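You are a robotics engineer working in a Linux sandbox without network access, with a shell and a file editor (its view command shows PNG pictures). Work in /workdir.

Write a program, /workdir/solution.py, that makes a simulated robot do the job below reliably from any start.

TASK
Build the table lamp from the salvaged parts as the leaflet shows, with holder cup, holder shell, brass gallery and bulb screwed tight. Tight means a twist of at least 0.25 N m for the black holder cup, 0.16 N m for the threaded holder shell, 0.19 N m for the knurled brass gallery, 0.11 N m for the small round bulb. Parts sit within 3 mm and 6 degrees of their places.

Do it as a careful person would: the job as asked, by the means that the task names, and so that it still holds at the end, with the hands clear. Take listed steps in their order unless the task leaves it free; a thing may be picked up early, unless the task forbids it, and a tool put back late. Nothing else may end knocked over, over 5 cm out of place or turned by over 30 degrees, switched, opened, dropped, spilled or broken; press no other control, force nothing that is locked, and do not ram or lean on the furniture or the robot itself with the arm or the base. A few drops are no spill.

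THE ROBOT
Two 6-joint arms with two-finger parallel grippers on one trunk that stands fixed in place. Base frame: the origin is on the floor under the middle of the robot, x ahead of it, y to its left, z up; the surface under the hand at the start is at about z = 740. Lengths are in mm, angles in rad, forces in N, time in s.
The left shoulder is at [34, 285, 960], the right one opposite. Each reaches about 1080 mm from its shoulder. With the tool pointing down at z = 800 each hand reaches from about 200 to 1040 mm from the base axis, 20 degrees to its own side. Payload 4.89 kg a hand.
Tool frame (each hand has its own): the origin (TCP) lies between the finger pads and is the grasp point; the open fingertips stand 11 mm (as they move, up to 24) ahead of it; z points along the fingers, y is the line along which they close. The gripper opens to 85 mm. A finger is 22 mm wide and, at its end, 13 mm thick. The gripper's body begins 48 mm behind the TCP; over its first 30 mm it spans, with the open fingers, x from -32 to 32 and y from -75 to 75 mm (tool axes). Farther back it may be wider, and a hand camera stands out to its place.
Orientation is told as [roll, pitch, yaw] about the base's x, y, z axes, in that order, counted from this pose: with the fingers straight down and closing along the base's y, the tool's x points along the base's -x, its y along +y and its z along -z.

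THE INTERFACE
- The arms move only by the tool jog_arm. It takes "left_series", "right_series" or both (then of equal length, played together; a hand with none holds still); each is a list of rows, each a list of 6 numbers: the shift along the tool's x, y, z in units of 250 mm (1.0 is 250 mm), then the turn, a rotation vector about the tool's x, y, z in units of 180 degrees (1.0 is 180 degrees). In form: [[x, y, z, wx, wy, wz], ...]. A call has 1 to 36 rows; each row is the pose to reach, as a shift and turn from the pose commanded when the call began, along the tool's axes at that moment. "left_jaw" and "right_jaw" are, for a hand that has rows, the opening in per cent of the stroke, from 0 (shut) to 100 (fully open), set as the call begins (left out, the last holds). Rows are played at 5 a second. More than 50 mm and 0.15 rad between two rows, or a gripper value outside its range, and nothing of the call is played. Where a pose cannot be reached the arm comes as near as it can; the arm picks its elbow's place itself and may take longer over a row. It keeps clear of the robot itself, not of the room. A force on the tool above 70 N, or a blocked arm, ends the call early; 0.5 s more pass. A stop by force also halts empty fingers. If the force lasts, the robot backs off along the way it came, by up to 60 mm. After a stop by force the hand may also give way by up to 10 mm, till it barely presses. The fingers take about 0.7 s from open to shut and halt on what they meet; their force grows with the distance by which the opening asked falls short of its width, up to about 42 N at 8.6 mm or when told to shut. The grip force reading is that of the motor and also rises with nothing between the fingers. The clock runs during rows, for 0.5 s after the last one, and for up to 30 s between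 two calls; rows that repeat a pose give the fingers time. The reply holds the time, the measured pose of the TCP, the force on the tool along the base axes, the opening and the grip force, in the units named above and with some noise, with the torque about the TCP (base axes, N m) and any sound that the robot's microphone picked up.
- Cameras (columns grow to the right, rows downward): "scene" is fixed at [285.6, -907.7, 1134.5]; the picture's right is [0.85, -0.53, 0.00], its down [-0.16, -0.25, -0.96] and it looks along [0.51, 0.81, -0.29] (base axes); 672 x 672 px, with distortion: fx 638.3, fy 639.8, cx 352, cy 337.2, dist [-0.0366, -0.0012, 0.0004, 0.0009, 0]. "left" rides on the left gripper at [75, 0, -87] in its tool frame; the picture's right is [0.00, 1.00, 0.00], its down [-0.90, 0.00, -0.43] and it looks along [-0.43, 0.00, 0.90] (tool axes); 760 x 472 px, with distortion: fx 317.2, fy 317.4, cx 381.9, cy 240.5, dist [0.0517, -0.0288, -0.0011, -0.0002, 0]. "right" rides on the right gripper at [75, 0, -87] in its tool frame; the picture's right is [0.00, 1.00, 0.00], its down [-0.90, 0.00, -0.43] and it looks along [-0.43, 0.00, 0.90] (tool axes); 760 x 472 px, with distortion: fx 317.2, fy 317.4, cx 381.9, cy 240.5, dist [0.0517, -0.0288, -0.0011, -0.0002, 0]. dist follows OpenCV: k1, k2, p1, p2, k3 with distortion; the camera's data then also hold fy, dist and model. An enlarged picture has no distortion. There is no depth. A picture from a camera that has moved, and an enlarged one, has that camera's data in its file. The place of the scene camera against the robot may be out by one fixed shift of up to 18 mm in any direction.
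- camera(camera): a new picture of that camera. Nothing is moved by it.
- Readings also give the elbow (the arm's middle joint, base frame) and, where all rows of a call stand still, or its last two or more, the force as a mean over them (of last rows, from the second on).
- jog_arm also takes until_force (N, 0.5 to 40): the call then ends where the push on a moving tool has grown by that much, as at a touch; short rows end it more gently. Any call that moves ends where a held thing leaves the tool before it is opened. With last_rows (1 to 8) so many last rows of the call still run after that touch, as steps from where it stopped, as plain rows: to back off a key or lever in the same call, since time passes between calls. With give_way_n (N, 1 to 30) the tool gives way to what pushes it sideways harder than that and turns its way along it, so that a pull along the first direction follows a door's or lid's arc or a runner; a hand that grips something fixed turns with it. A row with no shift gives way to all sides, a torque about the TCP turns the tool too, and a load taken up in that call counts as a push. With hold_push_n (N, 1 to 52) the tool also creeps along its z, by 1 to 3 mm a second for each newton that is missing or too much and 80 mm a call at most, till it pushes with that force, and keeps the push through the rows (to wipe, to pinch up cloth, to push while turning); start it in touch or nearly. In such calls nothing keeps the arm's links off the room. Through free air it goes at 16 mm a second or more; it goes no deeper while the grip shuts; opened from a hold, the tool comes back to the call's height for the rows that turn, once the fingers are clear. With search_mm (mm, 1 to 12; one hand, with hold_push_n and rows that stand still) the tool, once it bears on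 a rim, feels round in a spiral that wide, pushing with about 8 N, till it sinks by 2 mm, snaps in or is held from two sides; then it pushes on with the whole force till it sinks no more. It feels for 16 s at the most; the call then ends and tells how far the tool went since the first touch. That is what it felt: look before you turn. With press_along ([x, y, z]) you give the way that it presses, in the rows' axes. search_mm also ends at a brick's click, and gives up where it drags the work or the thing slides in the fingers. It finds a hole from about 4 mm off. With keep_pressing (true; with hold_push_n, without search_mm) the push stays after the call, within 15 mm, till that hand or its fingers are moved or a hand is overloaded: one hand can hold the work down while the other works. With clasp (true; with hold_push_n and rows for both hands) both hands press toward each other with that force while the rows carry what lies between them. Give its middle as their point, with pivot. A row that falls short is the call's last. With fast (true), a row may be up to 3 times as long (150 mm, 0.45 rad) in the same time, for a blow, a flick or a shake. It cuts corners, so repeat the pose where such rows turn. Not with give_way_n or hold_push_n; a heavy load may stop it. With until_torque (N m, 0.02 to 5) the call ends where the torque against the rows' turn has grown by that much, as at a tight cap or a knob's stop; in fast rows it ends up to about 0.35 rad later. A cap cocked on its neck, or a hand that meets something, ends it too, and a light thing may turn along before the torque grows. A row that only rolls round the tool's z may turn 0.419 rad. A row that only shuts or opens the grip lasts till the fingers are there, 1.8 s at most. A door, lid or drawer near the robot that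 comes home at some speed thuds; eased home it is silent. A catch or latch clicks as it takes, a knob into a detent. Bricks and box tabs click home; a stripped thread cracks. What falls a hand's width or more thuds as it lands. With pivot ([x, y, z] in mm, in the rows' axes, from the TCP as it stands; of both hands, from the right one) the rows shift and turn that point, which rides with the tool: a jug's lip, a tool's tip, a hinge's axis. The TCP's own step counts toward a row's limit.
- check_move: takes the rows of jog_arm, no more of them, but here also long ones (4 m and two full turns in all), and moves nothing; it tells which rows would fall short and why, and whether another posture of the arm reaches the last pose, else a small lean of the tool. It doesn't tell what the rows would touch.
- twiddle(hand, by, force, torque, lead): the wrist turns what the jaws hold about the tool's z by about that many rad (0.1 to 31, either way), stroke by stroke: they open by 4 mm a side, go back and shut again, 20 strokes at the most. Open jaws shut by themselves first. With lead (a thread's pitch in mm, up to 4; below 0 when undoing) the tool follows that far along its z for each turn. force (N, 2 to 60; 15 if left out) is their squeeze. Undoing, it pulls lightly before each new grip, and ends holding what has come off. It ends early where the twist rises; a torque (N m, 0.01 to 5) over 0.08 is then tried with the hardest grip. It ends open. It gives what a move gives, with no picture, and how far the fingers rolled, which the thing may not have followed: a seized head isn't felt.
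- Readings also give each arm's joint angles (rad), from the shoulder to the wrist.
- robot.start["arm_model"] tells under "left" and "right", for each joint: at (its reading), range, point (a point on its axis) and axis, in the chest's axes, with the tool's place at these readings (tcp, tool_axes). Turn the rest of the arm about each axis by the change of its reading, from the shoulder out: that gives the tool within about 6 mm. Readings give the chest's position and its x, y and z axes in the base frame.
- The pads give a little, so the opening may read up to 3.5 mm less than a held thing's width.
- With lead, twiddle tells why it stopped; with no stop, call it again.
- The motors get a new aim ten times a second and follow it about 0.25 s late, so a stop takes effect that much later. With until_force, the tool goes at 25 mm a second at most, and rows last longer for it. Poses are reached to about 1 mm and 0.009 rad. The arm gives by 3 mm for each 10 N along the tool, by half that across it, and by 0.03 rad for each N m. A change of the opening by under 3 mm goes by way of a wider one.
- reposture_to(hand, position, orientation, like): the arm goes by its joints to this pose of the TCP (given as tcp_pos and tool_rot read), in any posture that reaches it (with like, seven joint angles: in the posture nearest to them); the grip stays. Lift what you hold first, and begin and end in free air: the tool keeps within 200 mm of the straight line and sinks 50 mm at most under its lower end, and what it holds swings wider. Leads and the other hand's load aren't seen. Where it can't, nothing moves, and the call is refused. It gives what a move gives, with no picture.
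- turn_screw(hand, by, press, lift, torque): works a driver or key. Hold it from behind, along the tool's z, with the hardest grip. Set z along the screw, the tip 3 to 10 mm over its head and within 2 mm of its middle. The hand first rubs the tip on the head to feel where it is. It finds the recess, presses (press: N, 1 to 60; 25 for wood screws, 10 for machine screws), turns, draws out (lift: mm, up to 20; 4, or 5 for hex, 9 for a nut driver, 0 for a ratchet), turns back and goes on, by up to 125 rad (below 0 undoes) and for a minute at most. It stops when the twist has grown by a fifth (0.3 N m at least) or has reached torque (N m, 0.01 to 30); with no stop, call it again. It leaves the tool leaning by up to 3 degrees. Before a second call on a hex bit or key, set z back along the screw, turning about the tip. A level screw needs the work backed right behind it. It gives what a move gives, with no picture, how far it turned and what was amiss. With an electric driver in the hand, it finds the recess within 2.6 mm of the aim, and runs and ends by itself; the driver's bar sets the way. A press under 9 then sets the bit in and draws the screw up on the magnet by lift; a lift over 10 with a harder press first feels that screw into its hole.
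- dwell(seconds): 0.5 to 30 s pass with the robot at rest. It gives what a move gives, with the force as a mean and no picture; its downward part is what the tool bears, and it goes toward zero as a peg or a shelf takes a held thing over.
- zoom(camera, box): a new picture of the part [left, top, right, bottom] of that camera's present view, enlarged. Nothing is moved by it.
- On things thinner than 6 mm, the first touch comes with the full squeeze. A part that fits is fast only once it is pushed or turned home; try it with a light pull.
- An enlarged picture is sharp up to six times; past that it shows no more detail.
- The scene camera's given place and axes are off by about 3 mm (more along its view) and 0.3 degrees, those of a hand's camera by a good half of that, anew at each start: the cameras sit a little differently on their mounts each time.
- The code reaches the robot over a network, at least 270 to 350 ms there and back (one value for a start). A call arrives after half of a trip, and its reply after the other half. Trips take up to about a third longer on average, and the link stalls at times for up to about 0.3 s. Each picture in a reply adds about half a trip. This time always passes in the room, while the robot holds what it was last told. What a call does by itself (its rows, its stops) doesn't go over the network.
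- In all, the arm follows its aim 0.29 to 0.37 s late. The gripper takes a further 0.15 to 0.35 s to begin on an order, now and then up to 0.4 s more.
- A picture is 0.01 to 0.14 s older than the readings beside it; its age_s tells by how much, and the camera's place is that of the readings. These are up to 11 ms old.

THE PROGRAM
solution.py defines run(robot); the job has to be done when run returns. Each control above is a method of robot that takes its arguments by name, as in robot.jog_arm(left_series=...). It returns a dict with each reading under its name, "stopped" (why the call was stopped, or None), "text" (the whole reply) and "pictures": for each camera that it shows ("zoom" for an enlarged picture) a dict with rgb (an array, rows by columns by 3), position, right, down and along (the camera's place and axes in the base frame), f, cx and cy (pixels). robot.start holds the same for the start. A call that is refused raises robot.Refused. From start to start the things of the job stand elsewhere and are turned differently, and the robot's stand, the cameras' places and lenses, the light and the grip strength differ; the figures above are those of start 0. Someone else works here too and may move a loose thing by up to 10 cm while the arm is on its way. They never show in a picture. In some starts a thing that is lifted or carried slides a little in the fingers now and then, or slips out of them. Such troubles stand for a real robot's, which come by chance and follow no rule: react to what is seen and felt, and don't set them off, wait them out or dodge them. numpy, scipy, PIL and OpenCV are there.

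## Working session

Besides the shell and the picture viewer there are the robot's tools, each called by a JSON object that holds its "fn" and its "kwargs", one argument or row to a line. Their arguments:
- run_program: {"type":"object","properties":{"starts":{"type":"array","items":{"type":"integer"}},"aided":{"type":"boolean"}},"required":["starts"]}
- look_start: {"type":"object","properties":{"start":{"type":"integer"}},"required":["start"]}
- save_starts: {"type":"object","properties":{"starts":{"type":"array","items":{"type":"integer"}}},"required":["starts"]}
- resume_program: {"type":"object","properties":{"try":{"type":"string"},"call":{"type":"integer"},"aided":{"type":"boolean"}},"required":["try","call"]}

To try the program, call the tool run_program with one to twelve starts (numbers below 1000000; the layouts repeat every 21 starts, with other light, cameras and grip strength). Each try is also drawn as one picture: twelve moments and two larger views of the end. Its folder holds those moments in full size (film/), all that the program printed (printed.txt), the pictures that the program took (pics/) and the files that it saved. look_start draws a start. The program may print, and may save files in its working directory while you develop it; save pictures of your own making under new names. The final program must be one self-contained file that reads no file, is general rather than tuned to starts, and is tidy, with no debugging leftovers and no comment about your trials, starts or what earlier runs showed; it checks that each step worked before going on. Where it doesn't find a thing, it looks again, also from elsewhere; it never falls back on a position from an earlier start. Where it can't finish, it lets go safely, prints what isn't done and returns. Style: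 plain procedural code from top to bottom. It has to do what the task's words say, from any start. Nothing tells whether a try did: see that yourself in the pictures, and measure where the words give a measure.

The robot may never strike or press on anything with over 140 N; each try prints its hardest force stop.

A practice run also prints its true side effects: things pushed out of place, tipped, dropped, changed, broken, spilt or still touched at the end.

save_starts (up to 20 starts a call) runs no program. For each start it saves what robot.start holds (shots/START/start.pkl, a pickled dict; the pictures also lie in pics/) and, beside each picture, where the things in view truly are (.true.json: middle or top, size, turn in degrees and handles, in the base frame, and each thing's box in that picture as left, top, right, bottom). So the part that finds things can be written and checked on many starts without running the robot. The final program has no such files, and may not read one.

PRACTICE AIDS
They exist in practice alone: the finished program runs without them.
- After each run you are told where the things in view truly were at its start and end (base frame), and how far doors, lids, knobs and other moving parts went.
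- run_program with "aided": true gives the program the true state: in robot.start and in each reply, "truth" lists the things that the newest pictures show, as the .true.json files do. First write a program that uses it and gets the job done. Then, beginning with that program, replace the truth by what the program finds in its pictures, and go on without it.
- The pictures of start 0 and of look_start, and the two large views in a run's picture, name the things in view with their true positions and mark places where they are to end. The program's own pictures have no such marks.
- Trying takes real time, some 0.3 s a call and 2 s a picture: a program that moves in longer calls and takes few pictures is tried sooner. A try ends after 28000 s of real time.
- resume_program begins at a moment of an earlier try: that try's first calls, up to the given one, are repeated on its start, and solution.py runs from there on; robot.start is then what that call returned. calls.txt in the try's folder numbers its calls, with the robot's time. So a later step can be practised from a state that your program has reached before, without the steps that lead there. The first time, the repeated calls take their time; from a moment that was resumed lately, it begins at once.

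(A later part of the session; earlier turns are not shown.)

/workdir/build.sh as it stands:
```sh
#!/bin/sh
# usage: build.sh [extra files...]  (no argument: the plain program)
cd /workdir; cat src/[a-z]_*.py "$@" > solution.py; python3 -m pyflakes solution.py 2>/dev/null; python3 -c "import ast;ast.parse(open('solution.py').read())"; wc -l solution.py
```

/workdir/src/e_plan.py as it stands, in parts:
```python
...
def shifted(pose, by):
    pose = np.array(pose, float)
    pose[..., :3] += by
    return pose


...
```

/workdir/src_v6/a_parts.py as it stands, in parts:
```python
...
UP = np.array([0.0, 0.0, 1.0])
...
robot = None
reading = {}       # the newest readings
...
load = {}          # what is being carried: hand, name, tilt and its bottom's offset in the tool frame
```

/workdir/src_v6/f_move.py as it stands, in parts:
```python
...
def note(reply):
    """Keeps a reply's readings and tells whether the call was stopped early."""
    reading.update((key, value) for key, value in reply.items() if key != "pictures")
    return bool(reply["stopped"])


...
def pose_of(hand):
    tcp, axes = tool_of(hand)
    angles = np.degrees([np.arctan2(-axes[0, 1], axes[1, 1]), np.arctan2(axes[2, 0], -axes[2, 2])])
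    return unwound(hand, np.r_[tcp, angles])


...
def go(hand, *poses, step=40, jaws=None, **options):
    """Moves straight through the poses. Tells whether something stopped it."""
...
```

{"fn": "run_program", "kwargs": {
  "starts": [399,400,401,402,403,404,405,406,407,408,409,410]
}}

```text
start 399: the program ran to its end; ended at 968 s after 476 calls; force stops 0; side effects: none; picture: runs/027_start399/film.png
truly, at the start (base frame, mm): cast iron lamp base middle [823.0, -72.0, 816.0], turned -95.0 degrees; brass foot cup middle [749.0, 319.0, 746.0], turned 39.0 degrees; turned oak barrel middle [665.0, -306.0, 752.0], turned 100.0 degrees; brown reel insulator middle [726.0, 192.0, 754.0], turned -59.0 degrees; white porcelain disc middle [725.0, -197.0, 747.0], turned -7.0 degrees; green glazed ball middle [618.0, -41.0, 754.0], turned 66.0 degrees; brass neck sleeve middle [651.0, -177.0, 747.0], turned -59.0 degrees; porcelain holder insert middle [816.0, -354.0, 753.0], turned -23.0 degrees; cream glass shade middle [701.0, -484.0, 780.0], turned -121.0 degrees; black holder cup middle [778.0, -278.0, 754.0], turned 74.0 degrees; threaded holder shell middle [854.0, 147.0, 759.0], turned -60.0 degrees; knurled brass gallery middle [904.0, -454.0, 748.0], turned 14.0 degrees; small round bulb middle [711.0, -22.0, 776.0], turned 88.0 degrees
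truly, at the end (base frame, mm): cast iron lamp base middle [823.0, -72.0, 816.0], turned -95.0 degrees; brass foot cup middle [822.0, -72.0, 768.0], turned 79.0 degrees; turned oak barrel middle [821.0, -71.0, 786.0], turned 110.0 degrees; brown reel insulator middle [821.0, -71.0, 812.0], turned -53.0 degrees; white porcelain disc middle [821.0, -71.0, 833.0], turned -6.0 degrees; green glazed ball middle [821.0, -72.0, 854.0], turned 66.0 degrees; brass neck sleeve middle [822.0, -71.0, 875.0], turned -58.0 degrees; porcelain holder insert middle [822.0, -71.0, 905.0], turned -37.0 degrees; cream glass shade middle [822.0, -72.0, 969.0], turned -121.0 degrees; black holder cup middle [821.0, -71.0, 896.0], turned 38.0 degrees; threaded holder shell middle [821.0, -71.0, 923.0], turned -73.0 degrees; knurled brass gallery middle [821.0, -71.0, 927.0], turned -179.0 degrees; small round bulb middle [821.0, -71.0, 957.0], turned 84.0 degrees
The holder cup is screwed home; the twist reads 0.33 N m.
The shell is screwed home; the twist reads 0.21 N m.
The gallery is screwed home; the twist reads 0.28 N m.
The bulb is screwed home; the twist reads 0.20 N m.
The lamp is built.

start 400: the program ran to its end; ended at 1189 s after 594 calls; force stops 0; side effects: none; picture: runs/027_start400/film.png
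truly, at the start (base frame, mm): cast iron lamp base middle [838.0, -111.0, 816.0], turned 95.0 degrees; brass foot cup middle [791.0, 65.0, 746.0], turned 35.0 degrees; turned oak barrel middle [665.0, -163.0, 752.0], turned -111.0 degrees; brown reel insulator middle [684.0, -36.0, 754.0], turned 152.0 degrees; white porcelain disc middle [785.0, -298.0, 747.0], turned -112.0 degrees; green glazed ball middle [693.0, 126.0, 754.0], turned 105.0 degrees; brass neck sleeve middle [873.0, 129.0, 747.0], turned 13.0 degrees; porcelain holder insert middle [635.0, -257.0, 753.0], turned 123.0 degrees; cream glass shade middle [681.0, -481.0, 780.0], turned 54.0 degrees; black holder cup middle [876.0, -246.0, 754.0], turned 40.0 degrees; threaded holder shell middle [662.0, 59.0, 759.0], turned 11.0 degrees; knurled brass gallery middle [687.0, -367.0, 748.0], turned -124.0 degrees; small round bulb middle [827.0, 194.0, 776.0], turned -64.0 degrees; wooden bulb stand middle [880.0, 40.0, 751.0], turned -90.0 degrees
truly, at the end (base frame, mm): cast iron lamp base middle [838.0, -110.0, 816.0], turned 97.0 degrees; brass foot cup middle [841.0, -109.0, 768.0], turned 48.0 degrees; turned oak barrel middle [841.0, -110.0, 786.0], turned -121.0 degrees; brown reel insulator middle [841.0, -109.0, 812.0], turned 95.0 degrees; white porcelain disc middle [840.0, -110.0, 833.0], turned -110.0 degrees; green glazed ball middle [840.0, -110.0, 854.0], turned 107.0 degrees; brass neck sleeve middle [841.0, -110.0, 875.0], turned -35.0 degrees; cream glass shade middle [841.0, -110.0, 969.0], turned 49.0 degrees; black holder cup middle [840.0, -110.0, 896.0], turned 0.0 degrees; threaded holder shell middle [840.0, -110.0, 923.0], turned 0.0 degrees; knurled brass gallery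 middle [840.0, -110.0, 927.0], turned 49.0 degrees; small round bulb middle [840.0, -110.0, 957.0], turned -60.0 degrees
Trying again: the reel slipped out of the fingers
The holder cup is screwed home; the twist reads 0.36 N m.
The shell is screwed home; the twist reads 0.26 N m.
The gallery is screwed home; the twist reads 0.29 N m.
The bulb is screwed home; the twist reads 0.20 N m.
The lamp is built.

start 401: the program ran to its end; ended at 842 s after 454 calls; force stops 0; side effects: none; picture: runs/027_start401/film.png
truly, at the start (base frame, mm): cast iron lamp base middle [840.0, -153.0, 816.0], turned -106.0 degrees; brass foot cup middle [602.0, -87.0, 746.0], turned 43.0 degrees; turned oak barrel middle [844.0, -507.0, 752.0], turned 137.0 degrees; brown reel insulator middle [828.0, 136.0, 754.0], turned -65.0 degrees; white porcelain disc middle [857.0, -417.0, 747.0], turned -78.0 degrees; green glazed ball middle [688.0, -36.0, 754.0], turned 101.0 degrees; brass neck sleeve middle [710.0, -172.0, 747.0], turned 128.0 degrees; porcelain holder insert middle [660.0, -403.0, 753.0], turned -114.0 degrees; cream glass shade middle [630.0, -261.0, 780.0], turned -58.0 degrees; black holder cup middle [737.0, -285.0, 754.0], turned 102.0 degrees; threaded holder shell middle [707.0, 196.0, 759.0], turned -85.0 degrees; knurled brass gallery middle [742.0, -547.0, 748.0], turned 150.0 degrees; small round bulb middle [719.0, 42.0, 776.0], turned 19.0 degrees; wooden bulb stand middle [880.0, -10.0, 751.0], turned -90.0 degrees
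truly, at the end (base frame, mm): cast iron lamp base middle [840.0, -153.0, 816.0], turned -106.0 degrees; brass foot cup middle [839.0, -152.0, 768.0], turned 63.0 degrees; turned oak barrel middle [837.0, -152.0, 786.0], turned 137.0 degrees; brown reel insulator middle [837.0, -152.0, 812.0], turned -64.0 degrees; white porcelain disc middle [838.0, -152.0, 833.0], turned -79.0 degrees; green glazed ball middle [839.0, -152.0, 854.0], turned 101.0 degrees; brass neck sleeve middle [838.0, -152.0, 875.0], turned 127.0 degrees; cream glass shade middle [839.0, -152.0, 969.0], turned -54.0 degrees; black holder cup middle [838.0, -152.0, 896.0], turned 51.0 degrees; threaded holder shell middle [838.0, -152.0, 923.0], turned -93.0 degrees; knurled brass gallery middle [838.0, -152.0, 927.0], turned -35.0 degrees; small round bulb middle [838.0, -152.0, 957.0], turned 18.0 degrees
The holder cup is screwed home; the twist reads 0.34 N m.
The shell is screwed home; the twist reads 0.25 N m.
The gallery is screwed home; the twist reads 0.31 N m.
The bulb is screwed home; the twist reads 0.20 N m.
The lamp is built.

start 402: the program ran to its end; ended at 925 s after 488 calls; force stops 0; side effects: none; picture: runs/027_start402/film.png
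truly, at the start (base frame, mm): cast iron lamp base middle [718.0, -187.0, 816.0], turned -86.0 degrees; brass foot cup middle [762.0, 83.0, 746.0], turned -170.0 degrees; turned oak barrel middle [767.0, -518.0, 752.0], turned 31.0 degrees; brown reel insulator middle [889.0, 197.0, 754.0], turned 49.0 degrees; white porcelain disc middle [860.0, -278.0, 747.0], turned -126.0 degrees; green glazed ball middle [876.0, -158.0, 754.0], turned 116.0 degrees; brass neck sleeve middle [609.0, -26.0, 747.0], turned 31.0 degrees; porcelain holder insert middle [757.0, -449.0, 753.0], turned -173.0 degrees; cream glass shade middle [663.0, -382.0, 780.0], turned -149.0 degrees; black holder cup middle [591.0, -125.0, 754.0], turned -26.0 degrees; threaded holder shell middle [737.0, 196.0, 759.0], turned 157.0 degrees; knurled brass gallery middle [789.0, -365.0, 748.0], turned -72.0 degrees; small round bulb middle [716.0, -22.0, 776.0], turned -10.0 degrees
truly, at the end (base frame, mm): cast iron lamp base middle [718.0, -187.0, 816.0], turned -86.0 degrees; brass foot cup middle [716.0, -187.0, 768.0], turned -171.0 degrees; turned oak barrel middle [716.0, -188.0, 786.0], turned 31.0 degrees; brown reel insulator middle [715.0, -187.0, 812.0], turned 49.0 degrees; white porcelain disc middle [716.0, -188.0, 833.0], turned -127.0 degrees; green glazed ball middle [716.0, -187.0, 854.0], turned 116.0 degrees; brass neck sleeve middle [716.0, -187.0, 875.0], turned 32.0 degrees; cream glass shade middle [716.0, -188.0, 969.0], turned -149.0 degrees; black holder cup middle [716.0, -187.0, 896.0], turned -69.0 degrees; threaded holder shell middle [716.0, -187.0, 923.0], turned 141.0 degrees; knurled brass gallery middle [716.0, -187.0, 927.0], turned 91.0 degrees; small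 round bulb middle [716.0, -187.0, 957.0], turned -15.0 degrees
The holder cup is screwed home; the twist reads 0.35 N m.
The shell is screwed home; the twist reads 0.24 N m.
The gallery is screwed home; the twist reads 0.29 N m.
The bulb is screwed home; the twist reads 0.18 N m.
The lamp is built.

start 403: the program ran to its end; ended at 1088 s after 508 calls; force stops 0; side effects: none; picture: runs/027_start403/film.png
truly, at the start (base frame, mm): cast iron lamp base middle [731.0, -30.0, 816.0], turned -177.0 degrees; brass foot cup middle [791.0, 132.0, 746.0], turned -126.0 degrees; turned oak barrel middle [682.0, 107.0, 752.0], turned -47.0 degrees; brown reel insulator middle [859.0, 3.0, 754.0], turned 0.0 degrees; white porcelain disc middle [775.0, -408.0, 747.0], turned -88.0 degrees; green glazed ball middle [610.0, -105.0, 754.0], turned -18.0 degrees; brass neck sleeve middle [689.0, 224.0, 747.0], turned -108.0 degrees; porcelain holder insert middle [848.0, -250.0, 753.0], turned -124.0 degrees; cream glass shade middle [833.0, -168.0, 780.0], turned -48.0 degrees; black holder cup middle [742.0, -272.0, 754.0], turned -12.0 degrees; threaded holder shell middle [663.0, 380.0, 759.0], turned 71.0 degrees; knurled brass gallery middle [864.0, -357.0, 748.0], turned -151.0 degrees; small round bulb middle [824.0, 262.0, 776.0], turned -162.0 degrees; wooden bulb stand middle [880.0, 140.0, 751.0], turned -90.0 degrees
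truly, at the end (base frame, mm): cast iron lamp base middle [731.0, -27.0, 816.0], turned -180.0 degrees; brass foot cup middle [732.0, -24.0, 768.0], turned -128.0 degrees; turned oak barrel middle [732.0, -24.0, 786.0], turned -49.0 degrees; brown reel insulator middle [732.0, -25.0, 812.0], turned -4.0 degrees; white porcelain disc middle [731.0, -24.0, 833.0], turned -79.0 degrees; green glazed ball middle [732.0, -25.0, 854.0], turned -21.0 degrees; brass neck sleeve middle [732.0, -25.0, 875.0], turned -110.0 degrees; cream glass shade middle [732.0, -24.0, 969.0], turned -43.0 degrees; black holder cup middle [731.0, -25.0, 896.0], turned -48.0 degrees; threaded holder shell middle [731.0, -25.0, 923.0], turned 60.0 degrees; knurled brass gallery middle [731.0, -25.0, 927.0], turned 19.0 degrees; small round bulb middle [731.0, -25.0, 957.0], turned -163.0 degrees
The holder cup is screwed home; the twist reads 0.32 N m.
The shell is screwed home; the twist reads 0.30 N m.
The gallery is screwed home; the twist reads 0.33 N m.
The bulb is screwed home; the twist reads 0.19 N m.
Trying again: the shade slipped out of the fingers
The lamp is built.

start 404: the program ran to its end; ended at 1096 s after 557 calls; force stops 0; side effects: none; picture: runs/027_start404/film.png
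truly, at the start (base frame, mm): cast iron lamp base middle [854.0, 57.0, 816.0], turned -10.0 degrees; brass foot cup middle [851.0, 322.0, 746.0], turned 125.0 degrees; turned oak barrel middle [841.0, -173.0, 752.0], turned -110.0 degrees; brown reel insulator middle [634.0, 414.0, 754.0], turned -46.0 degrees; white porcelain disc middle [667.0, -149.0, 747.0], turned 23.0 degrees; green glazed ball middle [738.0, 71.0, 754.0], turned 90.0 degrees; brass neck sleeve middle [692.0, 324.0, 747.0], turned 124.0 degrees; porcelain holder insert middle [597.0, -18.0, 753.0], turned 64.0 degrees; cream glass shade middle [709.0, -308.0, 780.0], turned -50.0 degrees; black holder cup middle [916.0, -78.0, 754.0], turned -162.0 degrees; threaded holder shell middle [675.0, 146.0, 759.0], turned -170.0 degrees; knurled brass gallery middle [818.0, -93.0, 748.0], turned 13.0 degrees; small round bulb middle [693.0, 253.0, 776.0], turned 27.0 degrees
truly, at the end (base frame, mm): cast iron lamp base middle [818.0, 77.0, 816.0], turned -15.0 degrees; brass foot cup middle [817.0, 74.0, 768.0], turned 119.0 degrees; turned oak barrel middle [817.0, 74.0, 786.0], turned -113.0 degrees; brown reel insulator middle [817.0, 74.0, 812.0], turned -47.0 degrees; white porcelain disc middle [817.0, 75.0, 833.0], turned 11.0 degrees; green glazed ball middle [818.0, 75.0, 854.0], turned 31.0 degrees; brass neck sleeve middle [817.0, 76.0, 875.0], turned 118.0 degrees; cream glass shade middle [816.0, 75.0, 969.0], turned -50.0 degrees; black holder cup middle [817.0, 75.0, 896.0], turned 153.0 degrees; threaded holder shell middle [817.0, 75.0, 923.0], turned 171.0 degrees; knurled brass gallery middle [817.0, 75.0, 927.0], turned 174.0 degrees; small round bulb middle [817.0,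 75.0, 957.0], turned 20.0 degrees
The holder cup is screwed home; the twist reads 0.34 N m.
The shell is screwed home; the twist reads 0.28 N m.
The gallery is screwed home; the twist reads 0.30 N m.
The bulb is screwed home; the twist reads 0.19 N m.
The lamp is built.

start 405: the program ran to its end; ended at 915 s after 479 calls; force stops 0; side effects: none; picture: runs/027_start405/film.png
truly, at the start (base frame, mm): cast iron lamp base middle [728.0, -23.0, 816.0], turned -22.0 degrees; brass foot cup middle [694.0, 335.0, 746.0], turned -80.0 degrees; turned oak barrel middle [710.0, -373.0, 752.0], turned -171.0 degrees; brown reel insulator middle [707.0, 220.0, 754.0], turned 157.0 degrees; white porcelain disc middle [662.0, -190.0, 747.0], turned 2.0 degrees; green glazed ball middle [994.0, -60.0, 754.0], turned -121.0 degrees; brass neck sleeve middle [916.0, -92.0, 747.0], turned -111.0 degrees; porcelain holder insert middle [721.0, -486.0, 753.0], turned -155.0 degrees; cream glass shade middle [852.0, -243.0, 780.0], turned 95.0 degrees; black holder cup middle [758.0, -196.0, 754.0], turned 78.0 degrees; threaded holder shell middle [806.0, 157.0, 759.0], turned -137.0 degrees; knurled brass gallery middle [888.0, -373.0, 748.0], turned 8.0 degrees; small round bulb middle [863.0, 54.0, 776.0], turned 38.0 degrees; wooden bulb stand middle [930.0, 90.0, 751.0], turned -90.0 degrees
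truly, at the end (base frame, mm): cast iron lamp base middle [729.0, -22.0, 816.0], turned -23.0 degrees; brass foot cup middle [728.0, -25.0, 768.0], turned -1.0 degrees; turned oak barrel middle [728.0, -23.0, 786.0], turned 132.0 degrees; brown reel insulator middle [728.0, -25.0, 812.0], turned -144.0 degrees; white porcelain disc middle [728.0, -24.0, 833.0], turned 1.0 degrees; green glazed ball middle [728.0, -23.0, 854.0], turned -122.0 degrees; brass neck sleeve middle [727.0, -23.0, 875.0], turned -111.0 degrees; cream glass shade middle [728.0, -24.0, 969.0], turned 92.0 degrees; black holder cup middle [728.0, -24.0, 896.0], turned 36.0 degrees; threaded holder shell middle [728.0, -24.0, 923.0], turned -156.0 degrees; knurled brass gallery middle [728.0, -24.0, 927.0], turned -177.0 degrees; small round bulb middle [728.0, -24.0, 957.0], turned 36.0 degrees
The holder cup is screwed home; the twist reads 0.29 N m.
The shell is screwed home; the twist reads 0.27 N m.
The gallery is screwed home; the twist reads 0.28 N m.
The bulb is screwed home; the twist reads 0.16 N m.
The lamp is built.

start 406: the program ran to its end; ended at 367 s after 162 calls; force stops 3, the hardest at 70 N; side effects: none; picture: runs/027_start406/film.png
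truly, at the start (base frame, mm): cast iron lamp base middle [856.0, 96.0, 816.0], turned -77.0 degrees; brass foot cup middle [749.0, 244.0, 746.0], turned -141.0 degrees; turned oak barrel middle [704.0, -227.0, 752.0], turned -141.0 degrees; brown reel insulator middle [892.0, 435.0, 754.0], turned -87.0 degrees; white porcelain disc middle [1024.0, 24.0, 747.0], turned -51.0 degrees; green glazed ball middle [1025.0, -69.0, 754.0], turned -136.0 degrees; brass neck sleeve middle [729.0, -43.0, 747.0], turned 51.0 degrees; porcelain holder insert middle [861.0, -229.0, 753.0], turned 80.0 degrees; cream glass shade middle [928.0, -85.0, 780.0], turned -22.0 degrees; black holder cup middle [793.0, -308.0, 754.0], turned -20.0 degrees; threaded holder shell middle [735.0, 363.0, 759.0], turned 22.0 degrees; knurled brass gallery middle [790.0, -177.0, 748.0], turned -4.0 degrees; small round bulb middle [927.0, 258.0, 776.0], turned -118.0 degrees
truly, at the end (base frame, mm): cast iron lamp base middle [751.0, 104.0, 816.0], turned -76.0 degrees; brass foot cup middle [749.0, 244.0, 746.0], turned -141.0 degrees; turned oak barrel middle [704.0, -227.0, 752.0], turned -141.0 degrees; brown reel insulator middle [892.0, 435.0, 754.0], turned -87.0 degrees; white porcelain disc middle [1024.0, 24.0, 747.0], turned -51.0 degrees; green glazed ball middle [1025.0, -69.0, 754.0], turned -136.0 degrees; brass neck sleeve middle [729.0, -43.0, 747.0], turned 51.0 degrees; porcelain holder insert middle [861.0, -229.0, 753.0], turned 80.0 degrees; cream glass shade middle [899.0, -80.0, 780.0], turned -22.0 degrees; black holder cup middle [793.0, -308.0, 754.0], turned -20.0 degrees; threaded holder shell middle [735.0, 363.0, 759.0], turned 22.0 degrees; knurled brass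 gallery middle [790.0, -177.0, 748.0], turned -4.0 degrees; small round bulb middle [927.0, 258.0, 776.0], turned -118.0 degrees
Not done: foot cup, barrel, reel, disc, ball, sleeve, holder cup, insert, shell, gallery, bulb, shade

start 407: the program ran to its end; ended at 936 s after 486 calls; force stops 0; side effects: none; picture: runs/027_start407/film.png
truly, at the start (base frame, mm): cast iron lamp base middle [761.0, -30.0, 816.0], turned 4.0 degrees; brass foot cup middle [735.0, 292.0, 746.0], turned -49.0 degrees; turned oak barrel middle [704.0, -155.0, 752.0], turned 94.0 degrees; brown reel insulator middle [923.0, 282.0, 754.0], turned 96.0 degrees; white porcelain disc middle [616.0, 85.0, 747.0], turned -29.0 degrees; green glazed ball middle [650.0, -4.0, 754.0], turned -68.0 degrees; brass neck sleeve middle [938.0, 23.0, 747.0], turned -177.0 degrees; porcelain holder insert middle [618.0, -243.0, 753.0], turned 59.0 degrees; cream glass shade middle [790.0, -181.0, 780.0], turned -122.0 degrees; black holder cup middle [882.0, -88.0, 754.0], turned -85.0 degrees; threaded holder shell middle [783.0, 97.0, 759.0], turned -122.0 degrees; knurled brass gallery middle [639.0, -398.0, 748.0], turned -82.0 degrees; small round bulb middle [944.0, 186.0, 776.0], turned 134.0 degrees; wooden bulb stand middle [880.0, 90.0, 751.0], turned -90.0 degrees
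truly, at the end (base frame, mm): cast iron lamp base middle [761.0, -30.0, 816.0], turned 4.0 degrees; brass foot cup middle [761.0, -33.0, 768.0], turned -8.0 degrees; turned oak barrel middle [762.0, -32.0, 786.0], turned 104.0 degrees; brown reel insulator middle [761.0, -33.0, 812.0], turned 96.0 degrees; white porcelain disc middle [761.0, -33.0, 833.0], turned -29.0 degrees; green glazed ball middle [761.0, -33.0, 854.0], turned -68.0 degrees; brass neck sleeve middle [761.0, -32.0, 875.0], turned -177.0 degrees; cream glass shade middle [761.0, -33.0, 969.0], turned -122.0 degrees; black holder cup middle [761.0, -32.0, 896.0], turned -123.0 degrees; threaded holder shell middle [761.0, -32.0, 923.0], turned -132.0 degrees; knurled brass gallery middle [761.0, -32.0, 927.0], turned 83.0 degrees; small round bulb middle [761.0, -32.0, 957.0], turned 128.0 degrees
The holder cup is screwed home; the twist reads 0.34 N m.
The shell is screwed home; the twist reads 0.23 N m.
The gallery is screwed home; the twist reads 0.28 N m.
The bulb is screwed home; the twist reads 0.16 N m.
The lamp is built.

start 408: the program ran to its end; ended at 1059 s after 517 calls; force stops 0; side effects: none; picture: runs/027_start408/film.png
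truly, at the start (base frame, mm): cast iron lamp base middle [695.0, 155.0, 816.0], turned -173.0 degrees; brass foot cup middle [847.0, 1.0, 746.0], turned 176.0 degrees; turned oak barrel middle [713.0, -237.0, 752.0], turned -164.0 degrees; brown reel insulator middle [696.0, 317.0, 754.0], turned -119.0 degrees; white porcelain disc middle [684.0, -351.0, 747.0], turned -23.0 degrees; green glazed ball middle [567.0, 106.0, 754.0], turned 16.0 degrees; brass neck sleeve middle [657.0, -30.0, 747.0], turned 93.0 degrees; porcelain holder insert middle [565.0, -6.0, 753.0], turned -32.0 degrees; cream glass shade middle [611.0, -172.0, 780.0], turned 21.0 degrees; black holder cup middle [866.0, 88.0, 754.0], turned 142.0 degrees; threaded holder shell middle [800.0, 436.0, 759.0], turned -93.0 degrees; knurled brass gallery middle [760.0, -137.0, 748.0], turned 12.0 degrees; small round bulb middle [605.0, 276.0, 776.0], turned 167.0 degrees
truly, at the end (base frame, mm): cast iron lamp base middle [695.0, 155.0, 816.0], turned -173.0 degrees; brass foot cup middle [695.0, 157.0, 768.0], turned -174.0 degrees; turned oak barrel middle [695.0, 157.0, 786.0], turned 135.0 degrees; brown reel insulator middle [694.0, 157.0, 812.0], turned -149.0 degrees; white porcelain disc middle [695.0, 157.0, 833.0], turned -23.0 degrees; green glazed ball middle [695.0, 157.0, 854.0], turned 15.0 degrees; brass neck sleeve middle [694.0, 156.0, 875.0], turned 78.0 degrees; cream glass shade middle [695.0, 156.0, 969.0], turned 21.0 degrees; black holder cup middle [695.0, 157.0, 896.0], turned 99.0 degrees; threaded holder shell middle [695.0, 157.0, 923.0], turned -112.0 degrees; knurled brass gallery middle [695.0, 157.0, 927.0], turned 172.0 degrees; small round bulb middle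 [695.0, 157.0, 957.0], turned 160.0 degrees
The holder cup is screwed home; the twist reads 0.30 N m.
The shell is screwed home; the twist reads 0.27 N m.
The gallery is screwed home; the twist reads 0.28 N m.
The bulb is screwed home; the twist reads 0.14 N m.
The lamp is built.

start 409: the program ran to its end; ended at 976 s after 493 calls; force stops 0; side effects: none; picture: runs/027_start409/film.png
truly, at the start (base frame, mm): cast iron lamp base middle [823.0, 47.0, 816.0], turned 11.0 degrees; brass foot cup middle [652.0, 117.0, 746.0], turned -104.0 degrees; turned oak barrel middle [680.0, -168.0, 752.0], turned 87.0 degrees; brown reel insulator middle [835.0, 185.0, 754.0], turned -137.0 degrees; white porcelain disc middle [807.0, -301.0, 747.0], turned -53.0 degrees; green glazed ball middle [739.0, 245.0, 754.0], turned 178.0 degrees; brass neck sleeve middle [888.0, 314.0, 747.0], turned -148.0 degrees; porcelain holder insert middle [718.0, -245.0, 753.0], turned -2.0 degrees; cream glass shade middle [890.0, -278.0, 780.0], turned -65.0 degrees; black holder cup middle [914.0, -86.0, 754.0], turned 29.0 degrees; threaded holder shell middle [680.0, 355.0, 759.0], turned 73.0 degrees; knurled brass gallery middle [695.0, -19.0, 748.0], turned -75.0 degrees; small round bulb middle [966.0, 92.0, 776.0], turned 138.0 degrees
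truly, at the end (base frame, mm): cast iron lamp base middle [800.0, 41.0, 816.0], turned 10.0 degrees; brass foot cup middle [801.0, 40.0, 768.0], turned -115.0 degrees; turned oak barrel middle [801.0, 38.0, 786.0], turned 89.0 degrees; brown reel insulator middle [801.0, 38.0, 812.0], turned -130.0 degrees; white porcelain disc middle [800.0, 39.0, 833.0], turned -51.0 degrees; green glazed ball middle [800.0, 38.0, 854.0], turned 177.0 degrees; brass neck sleeve middle [801.0, 39.0, 875.0], turned -149.0 degrees; cream glass shade middle [801.0, 38.0, 969.0], turned -75.0 degrees; black holder cup middle [801.0, 39.0, 896.0], turned 1.0 degrees; threaded holder shell middle [801.0, 39.0, 923.0], turned 71.0 degrees; knurled brass gallery middle [801.0, 39.0, 927.0], turned 98.0 degrees; small round bulb middle [801.0, 39.0, 957.0], turned 139.0 degrees
The holder cup is screwed home; the twist reads 0.30 N m.
The shell is screwed home; the twist reads 0.27 N m.
The gallery is screwed home; the twist reads 0.26 N m.
The bulb is screwed home; the twist reads 0.20 N m.
The lamp is built.

start 410: the program ran to its end; ended at 914 s after 455 calls; force stops 0; side effects: none; picture: runs/027_start410/film.png
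truly, at the start (base frame, mm): cast iron lamp base middle [795.0, -39.0, 816.0], turned 173.0 degrees; brass foot cup middle [649.0, 241.0, 746.0], turned -86.0 degrees; turned oak barrel middle [679.0, -383.0, 752.0], turned 177.0 degrees; brown reel insulator middle [710.0, 125.0, 754.0], turned 122.0 degrees; white porcelain disc middle [664.0, -154.0, 747.0], turned 75.0 degrees; green glazed ball middle [631.0, 143.0, 754.0], turned -136.0 degrees; brass neck sleeve middle [608.0, 43.0, 747.0], turned 80.0 degrees; porcelain holder insert middle [633.0, -231.0, 753.0], turned -60.0 degrees; cream glass shade middle [761.0, -392.0, 780.0], turned 36.0 degrees; black holder cup middle [858.0, -249.0, 754.0], turned 65.0 degrees; threaded holder shell middle [763.0, 266.0, 759.0], turned 13.0 degrees; knurled brass gallery middle [717.0, -268.0, 748.0], turned 98.0 degrees; small round bulb middle [885.0, 193.0, 776.0], turned 141.0 degrees; wooden bulb stand middle [880.0, 90.0, 751.0], turned -90.0 degrees
truly, at the end (base frame, mm): cast iron lamp base middle [795.0, -39.0, 816.0], turned 173.0 degrees; brass foot cup middle [795.0, -36.0, 768.0], turned -86.0 degrees; turned oak barrel middle [796.0, -37.0, 786.0], turned 177.0 degrees; brown reel insulator middle [796.0, -37.0, 812.0], turned 121.0 degrees; white porcelain disc middle [795.0, -37.0, 833.0], turned 66.0 degrees; green glazed ball middle [796.0, -37.0, 854.0], turned -136.0 degrees; brass neck sleeve middle [795.0, -38.0, 875.0], turned 80.0 degrees; cream glass shade middle [795.0, -38.0, 969.0], turned 36.0 degrees; black holder cup middle [795.0, -37.0, 896.0], turned 31.0 degrees; threaded holder shell middle [795.0, -37.0, 923.0], turned 5.0 degrees; knurled brass gallery middle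 [795.0, -37.0, 927.0], turned -91.0 degrees; small round bulb middle [795.0, -37.0, 957.0], turned 148.0 degrees
The holder cup is screwed home; the twist reads 0.33 N m.
The shell is screwed home; the twist reads 0.27 N m.
The gallery is screwed home; the twist reads 0.31 N m.
The bulb is screwed home; the twist reads 0.15 N m.
The lamp is built.
```

View /workdir/runs/027_start406/film.png

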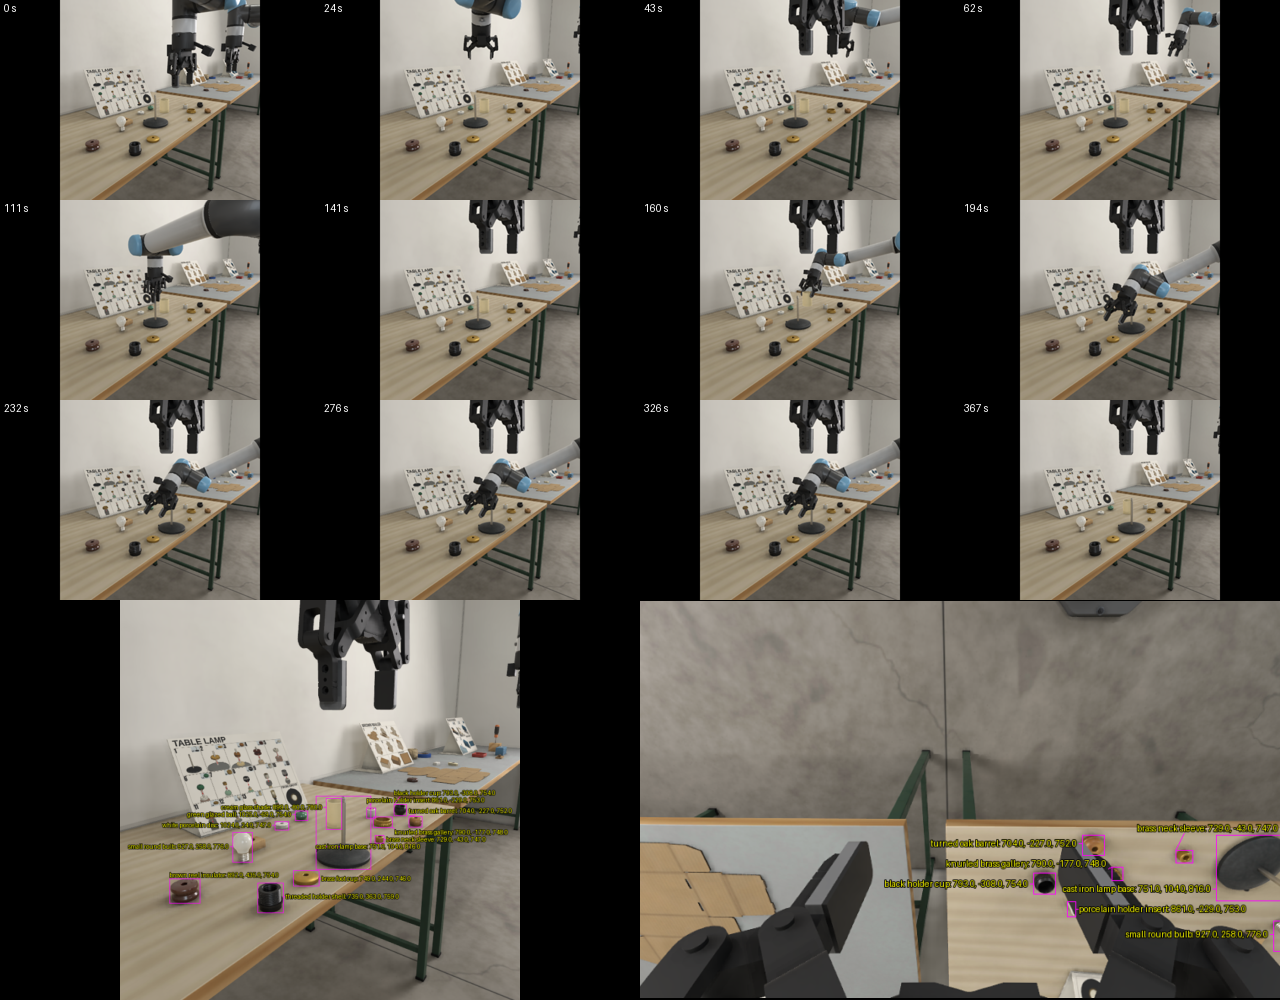

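```bash
cd /workdir && cp -r src src_v7 && cp solution.py solution_v7.py.bak; cat runs/027_start406/printed.txt; awk '{printf "%s:%s:%s ", $1,$2,substr($4,1,3)} NF>4{printf "[%s] ", $0}' runs/027_start406/calls.txt | cut -c1-2600; echo; ls runs/027_start406/pics | tr '\n' ' ' | cut -c1-600
```

```text
Not done: foot cup, barrel, reel, disc, ball, sleeve, holder cup, insert, shell, gallery, bulb, shade
1:3.5:jog 2:8.7:jog 3:10.3:jog 4:10.7:cam 5:14.3:jog 6:14.7:cam 7:18.4:jog 8:18.7:cam 9:24.0:jog 10:25.3:jog 11:25.6:cam 12:28.9:jog 13:29.2:cam 14:34.5:jog 15:35.8:jog 16:40.9:jog 17:42.4:jog 18:42.7:cam 19:46.4:jog 20:46.8:cam 21:50.7:jog 22:51.0:cam 23:56.3:jog 24:57.5:jog 25:57.9:cam 26:61.2:jog 27:61.6:cam 28:96.9:jog 29:98.2:jog 30:103.4:jog 31:103.8:cam 32:106.3:jog 33:106.7:zoo 34:108.1:jog 35:111.1:jog 36:112.4:jog 37:113.7:jog 38:115.0:jog 39:116.6:jog 40:118.0:jog 41:120.1:jog 42:122.7:jog 43:124.3:jog 44:125.8:jog 45:140.7:jog 46:145.7:jog 47:146.0:cam 48:147.6:jog 49:148.2:zoo 50:149.7:jog 51:152.4:jog 52:153.7:jog 53:156.3:jog 54:157.8:jog 55:159.7:jog 56:164.8:jog 57:166.7:jog 58:168.4:jog 59:169.7:jog 60:183.2:jog 61:183.6:cam 62:185.7:jog 63:187.1:jog 64:190.3:jog 65:190.6:cam 66:192.7:jog 67:194.1:jog 68:197.3:jog 69:197.7:cam 70:199.8:jog 71:201.2:jog 72:204.6:jog 73:205.0:cam 74:206.7:jog 75:207.9:jog 76:211.0:jog 77:211.4:cam 78:213.4:jog 79:214.9:jog 80:218.1:jog 81:218.4:cam 82:220.5:jog 83:222.0:jog 84:225.1:jog 85:225.4:cam 86:227.5:jog 87:229.0:jog 88:232.3:jog 89:232.6:cam 90:234.7:jog 91:236.2:jog 92:239.4:jog 93:239.8:cam 94:242.4:jog 95:243.9:jog 96:246.8:jog 97:247.2:cam 98:249.2:jog 99:250.7:jog 100:254.1:jog 101:254.4:cam 102:256.5:jog 103:258.0:jog 104:261.0:jog 105:261.5:cam 106:263.2:jog 107:264.5:jog 108:267.6:jog 109:268.0:cam 110:270.3:jog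 111:271.8:jog 112:274.9:jog 113:275.4:cam 114:277.4:jog 115:278.8:jog 116:282.1:jog 117:282.5:cam 118:285.0:jog 119:286.6:jog 120:289.9:jog 121:290.3:cam 122:292.4:jog 123:293.9:jog 124:297.0:jog 125:297.4:cam 126:299.6:jog 127:301.1:jog 128:304.1:jog 129:304.5:cam 130:306.7:jog 131:308.2:jog 132:311.3:jog 133:311.7:cam 134:313.8:jog 135:315.2:jog 136:318.5:jog 137:318.9:cam 138:321.0:jog 139:322.5:jog 140:325.8:jog 141:326.1:cam 142:328.5:jog 143:329.9:jog 144:333.3:jog 145:333.6:cam 146:335.9:jog 147:337.4:jog 148:340.6:jog 149:341.0:cam 150:343.0:jog 151:344.5:jog 152:347.6:jog 153:347.9:cam 154:350.0:jog 155:351.6:jog 156:352.8:jog 157:354.2:jog 158:355.8:jog 159:357.6:jog 160:359.3:jog 161:364.7:jog 162:366.5:jog 

000_left.json 000_left.png 000_right.json 000_right.png 000_scene.json 000_scene.png 005_left.json 005_left.png 008_left.json 008_left.png 010_left.json 010_left.png 014_left.json 014_left.png 016_left.json 016_left.png 024_right.json 024_right.png 026_right.json 026_right.png 029_right.json 029_right.png 033_right.json 033_right.png 035_right.json 035_right.png 042_left.json 042_left.png 044_zoom.json 044_zoom.png 062_right.json 062_right.png 064_zoom.json 064_zoom.png 080_right.json 080_right.png 084_right.json 084_right.png 089_right.json 089_right.png 094_right.json 094_right.png 098_right
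```

```bash
cd /workdir && ./build.sh dev/instr.py
```

```text
1376 solution.py
```

{"fn": "run_program", "kwargs": {
  "starts": [406],
  "aided": true
}}

```text
start 406: the program ran to its end; ended at 1142 s after 555 calls; force stops 0; side effects: none; picture: runs/028_start406/film.png
truly, at the start (base frame, mm): cast iron lamp base middle [856.0, 96.0, 816.0], turned -77.0 degrees; brass foot cup middle [749.0, 244.0, 746.0], turned -141.0 degrees; turned oak barrel middle [704.0, -227.0, 752.0], turned -141.0 degrees; brown reel insulator middle [892.0, 435.0, 754.0], turned -87.0 degrees; white porcelain disc middle [1024.0, 24.0, 747.0], turned -51.0 degrees; green glazed ball middle [1025.0, -69.0, 754.0], turned -136.0 degrees; brass neck sleeve middle [729.0, -43.0, 747.0], turned 51.0 degrees; porcelain holder insert middle [861.0, -229.0, 753.0], turned 80.0 degrees; cream glass shade middle [928.0, -85.0, 780.0], turned -22.0 degrees; black holder cup middle [793.0, -308.0, 754.0], turned -20.0 degrees; threaded holder shell middle [735.0, 363.0, 759.0], turned 22.0 degrees; knurled brass gallery middle [790.0, -177.0, 748.0], turned -4.0 degrees; small round bulb middle [927.0, 258.0, 776.0], turned -118.0 degrees
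truly, at the end (base frame, mm): cast iron lamp base middle [834.0, 106.0, 816.0], turned -78.0 degrees; brass foot cup middle [831.0, 106.0, 768.0], turned -151.0 degrees; turned oak barrel middle [831.0, 105.0, 786.0], turned -137.0 degrees; brown reel insulator middle [832.0, 105.0, 812.0], turned -100.0 degrees; white porcelain disc middle [832.0, 105.0, 833.0], turned -50.0 degrees; green glazed ball middle [832.0, 105.0, 854.0], turned -136.0 degrees; brass neck sleeve middle [832.0, 106.0, 875.0], turned 51.0 degrees; cream glass shade middle [831.0, 105.0, 969.0], turned -53.0 degrees; black holder cup middle [832.0, 105.0, 896.0], turned -120.0 degrees; threaded holder shell middle [832.0, 105.0, 923.0], turned 5.0 degrees; knurled brass gallery middle [832.0, 105.0, 927.0], turned 159.0 degrees; small round bulb middle [832.0, 105.0, 957.0], turned -124.0 degrees
The holder cup is screwed home; the twist reads 0.31 N m.
The shell is screwed home; the twist reads 0.25 N m.
The gallery is screwed home; the twist reads 0.23 N m.
The bulb is screwed home; the twist reads 0.19 N m.
The lamp is built.
MB 161 built 12 sim 1142 real 1185
```

```bash
cd /workdir && python3 - <<'E'
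import cv2,json,numpy as np,glob
d='runs/027_start406/'
fs=[d+'pics/%s.png'%n for n in ('062_right','080_right','084_right')]+sorted(glob.glob(d+'film/*'))[5:8]
t=[]
for f in fs:
    im=cv2.imread(f)
    if 'film' in f: im=im[90:300,150:488]
    im=cv2.resize(im,(500,310),interpolation=cv2.INTER_CUBIC); cv2.putText(im,f.split('/')[-1],(4,20),0,0.7,(0,0,255),2); t.append(im)
    if 'pics' in f: j=json.load(open(f[:-3]+'json')); print(f[-13:],j['position'],j['along'])
cv2.imwrite('pics/f406.png',np.vstack([np.hstack(t[:3]),np.hstack(t[3:])]))
E
grep -n -A16 "> fetch (foot cup)" runs/028_start406/log.txt | cut -c1-150 | head -12
```

```text
062_right.png [931.6, -78.0, 987.2] [-0.002, 0.1624, -0.9867]
080_right.png [749.2, 218.2, 970.3] [0.002, 0.4124, -0.911]
084_right.png [753.3, 209.3, 974.0] [-0.0044, 0.4472, -0.8944]
112: 177.9  > fetch (foot cup)  
113- 177.9   > pick_up (right, foot cup, [749.2 235.2 763.  -90.   50. ])  
114- 192.2        #64 r 16 right_jaw=83.29 [748.8 235.3 862.3 -89.7  50. ] F [0.5 0.2 0.2] Tz -0.02 gap 71.5  
115- 192.2        #65 camera right pic 14
116- 192.2    > still_there (foot cup, {..})  
117- 192.2         fit foot cup [748.8 243.8 740. ] moved [-0.4  0.1  0. ] share 0.94 ERR [-0.2 -0.2 -0. ]
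118- 192.2    < still_there True
119- 194.7        #66 r 4  [752.  235.1 784.1 -90.2  50. ] F [-0.2  0.4 -0.6] Tz 0.02 gap 71.5  
120- 194.7        #67 zoom right pic 15
121- 194.7    > still_there (foot cup, {..})  
122- 194.7         fit foot cup [748.7 243.7 740. ] moved [-0.1 -0.1  0. ] share 0.97 ERR [-0.3 -0.3 -0. ]
123- 194.7    < still_there True
```

View /workdir/pics/f406.png

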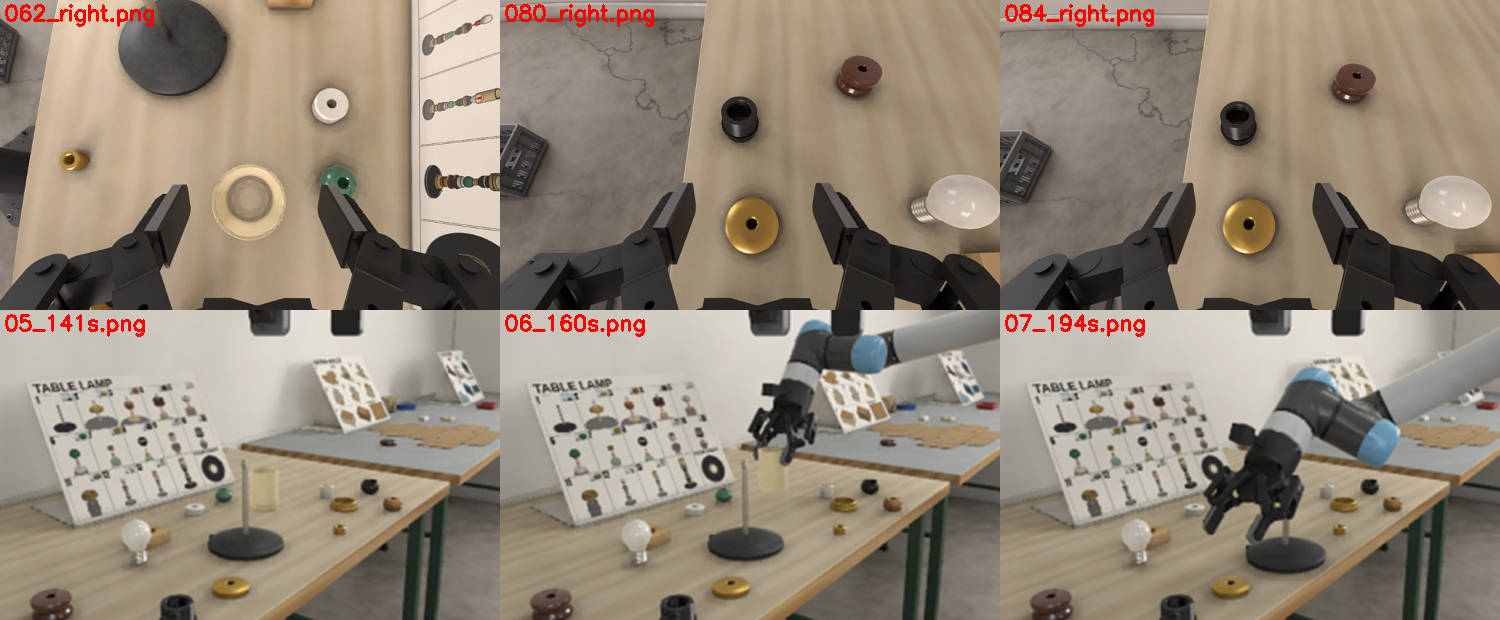

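```bash
cd /workdir && cat > solution.py <<'E'
def run(robot):
    print(robot.start["right_tcp_pos"], robot.start["right_force"], robot.start["stopped"])
    for t in robot.camera(camera="scene").get("truth", []):
        if "base" in t["name"]:
            print(t["centre"], t["yaw"], t["tilt"])
E
cat runs/0{1[0-9],20}_*/log.txt | grep -B12 "< still_there False" | grep -oE "> still_there \([a-z ]+" | sort | uniq -c; ls -d runs/0{1[0-9],20}_* | wc -l
```

```text
      2 > still_there (ball
      1 > still_there (barrel
      4 > still_there (disc
      2 > still_there (gallery
      2 > still_there (insert
      4 > still_there (reel
      2 > still_there (sleeve
71
```

{"fn": "resume_program", "kwargs": {
  "try": "runs/027_start406",
  "call": 60,
  "aided": true
}}

```text
start 406: the program ran to its end; ended at 178 s after 1 calls; force stops 0; side effects: none; picture: runs/029_start406/film.png
truly, at the start (base frame, mm): cast iron lamp base middle [856.0, 96.0, 816.0], turned -77.0 degrees; brass foot cup middle [749.0, 244.0, 746.0], turned -141.0 degrees; turned oak barrel middle [704.0, -227.0, 752.0], turned -141.0 degrees; brown reel insulator middle [892.0, 435.0, 754.0], turned -87.0 degrees; white porcelain disc middle [1024.0, 24.0, 747.0], turned -51.0 degrees; green glazed ball middle [1025.0, -69.0, 754.0], turned -136.0 degrees; brass neck sleeve middle [729.0, -43.0, 747.0], turned 51.0 degrees; porcelain holder insert middle [861.0, -229.0, 753.0], turned 80.0 degrees; cream glass shade middle [928.0, -85.0, 780.0], turned -22.0 degrees; black holder cup middle [793.0, -308.0, 754.0], turned -20.0 degrees; threaded holder shell middle [735.0, 363.0, 759.0], turned 22.0 degrees; knurled brass gallery middle [790.0, -177.0,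 748.0], turned -4.0 degrees; small round bulb middle [927.0, 258.0, 776.0], turned -118.0 degrees
truly, at the end (base frame, mm): cast iron lamp base middle [751.0, 104.0, 816.0], turned -75.0 degrees; brass foot cup middle [749.0, 244.0, 746.0], turned -141.0 degrees; turned oak barrel middle [704.0, -227.0, 752.0], turned -141.0 degrees; brown reel insulator middle [892.0, 435.0, 754.0], turned -87.0 degrees; white porcelain disc middle [1024.0, 24.0, 747.0], turned -51.0 degrees; green glazed ball middle [1025.0, -69.0, 754.0], turned -136.0 degrees; brass neck sleeve middle [729.0, -43.0, 747.0], turned 51.0 degrees; porcelain holder insert middle [861.0, -229.0, 753.0], turned 80.0 degrees; cream glass shade middle [896.0, -79.0, 780.0], turned -22.0 degrees; black holder cup middle [793.0, -308.0, 754.0], turned -20.0 degrees; threaded holder shell middle [735.0, 363.0, 759.0], turned 22.0 degrees; knurled brass gallery middle [790.0, -177.0, 748.0], turned -4.0 degrees; small round bulb middle [927.0, 258.0, 776.0], turned -118.0 degrees; wooden bulb stand middle [980.0, 190.0, 751.0], turned -90.0 degrees
[746.1, 238.4, 856.2] [-0.2, 0.4, 0.4] None
[751.0, 104.0, 816.0] -75.0 0
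```

```bash
cd /workdir && grep -E "still_there False|EXC" runs/028_start406/log.txt | head -5; grep -E "^ *[0-9.]+ +T " runs/028_start406/log.txt | grep -v inhand | awk '{k=$3" "$4} !(k in s){s[k]=1; print}' | sed -E 's/ +/ /g' | head -14 | cut -c1-80; sed -n 104,114p runs/028_start406/log.txt | sed -E 's/ +/ /g' | cut -c1-130
```

```text
 172.4 #60 r 19 until_force=6 [898.8 -80.3 811.3 -89.8 34.9] F [0.9 0.1 1.6] Tz 0.0 gap 58.5 ose now lies on the row's line, as fa
 172.4 T shade [899. -78. 740.] tilt 1 yaw -22.0 inhand [-16. 0.1 27. ]
 172.4 > let_go (right, shade, 819.50) 
 174.8 #61 r 1 right_jaw=82.12 [898.3 -80.8 811.3 -89.8 34.9] F [-0.2 -0.1 -0.1] Tz -0.02 gap 69.8 
 176.6 #62 r 4 [ 898.9 -105.6 848.8 -89.9 34.6] F [ 0. 0.1 -0.2] Tz 0.01 gap 69.8 
 177.9 #63 r 1 [ 898.1 -106.8 847.2 -89.8 35.1] F [ 0.1 0.2 -0.1] Tz 0.05 gap 69.8 
 177.9 < shift True
 177.9 < make_way True
 177.9 > fetch (foot cup) 
 177.9 > pick_up (right, foot cup, [749.2 235.2 763. -90. 50. ]) 
 192.2 #64 r 16 right_jaw=83.29 [748.8 235.3 862.3 -89.7 50. ] F [0.5 0.2 0.2] Tz -0.02 gap 71.5 
```

```bash
cd /workdir && cat src/[a-z]_*.py > solution.py && cat >> solution.py <<'E'


def run(r):
    global robot
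    robot = r; note(r.start)
    for opt in (dict(until_force=8),):
        s = pose_of("right")
        st = go("right", shifted(s, -UP * 75), **opt)
        print(st, pose_of("right").round(1), reading["right_force"], reading["right_torque"], reading["stopped"])
        go("right", s)
    p = robot.camera(camera="scene")["pictures"]["scene"]
    print({k: v for k, v in p.items() if k != "rgb"})
E
```

```text
(no output)
```

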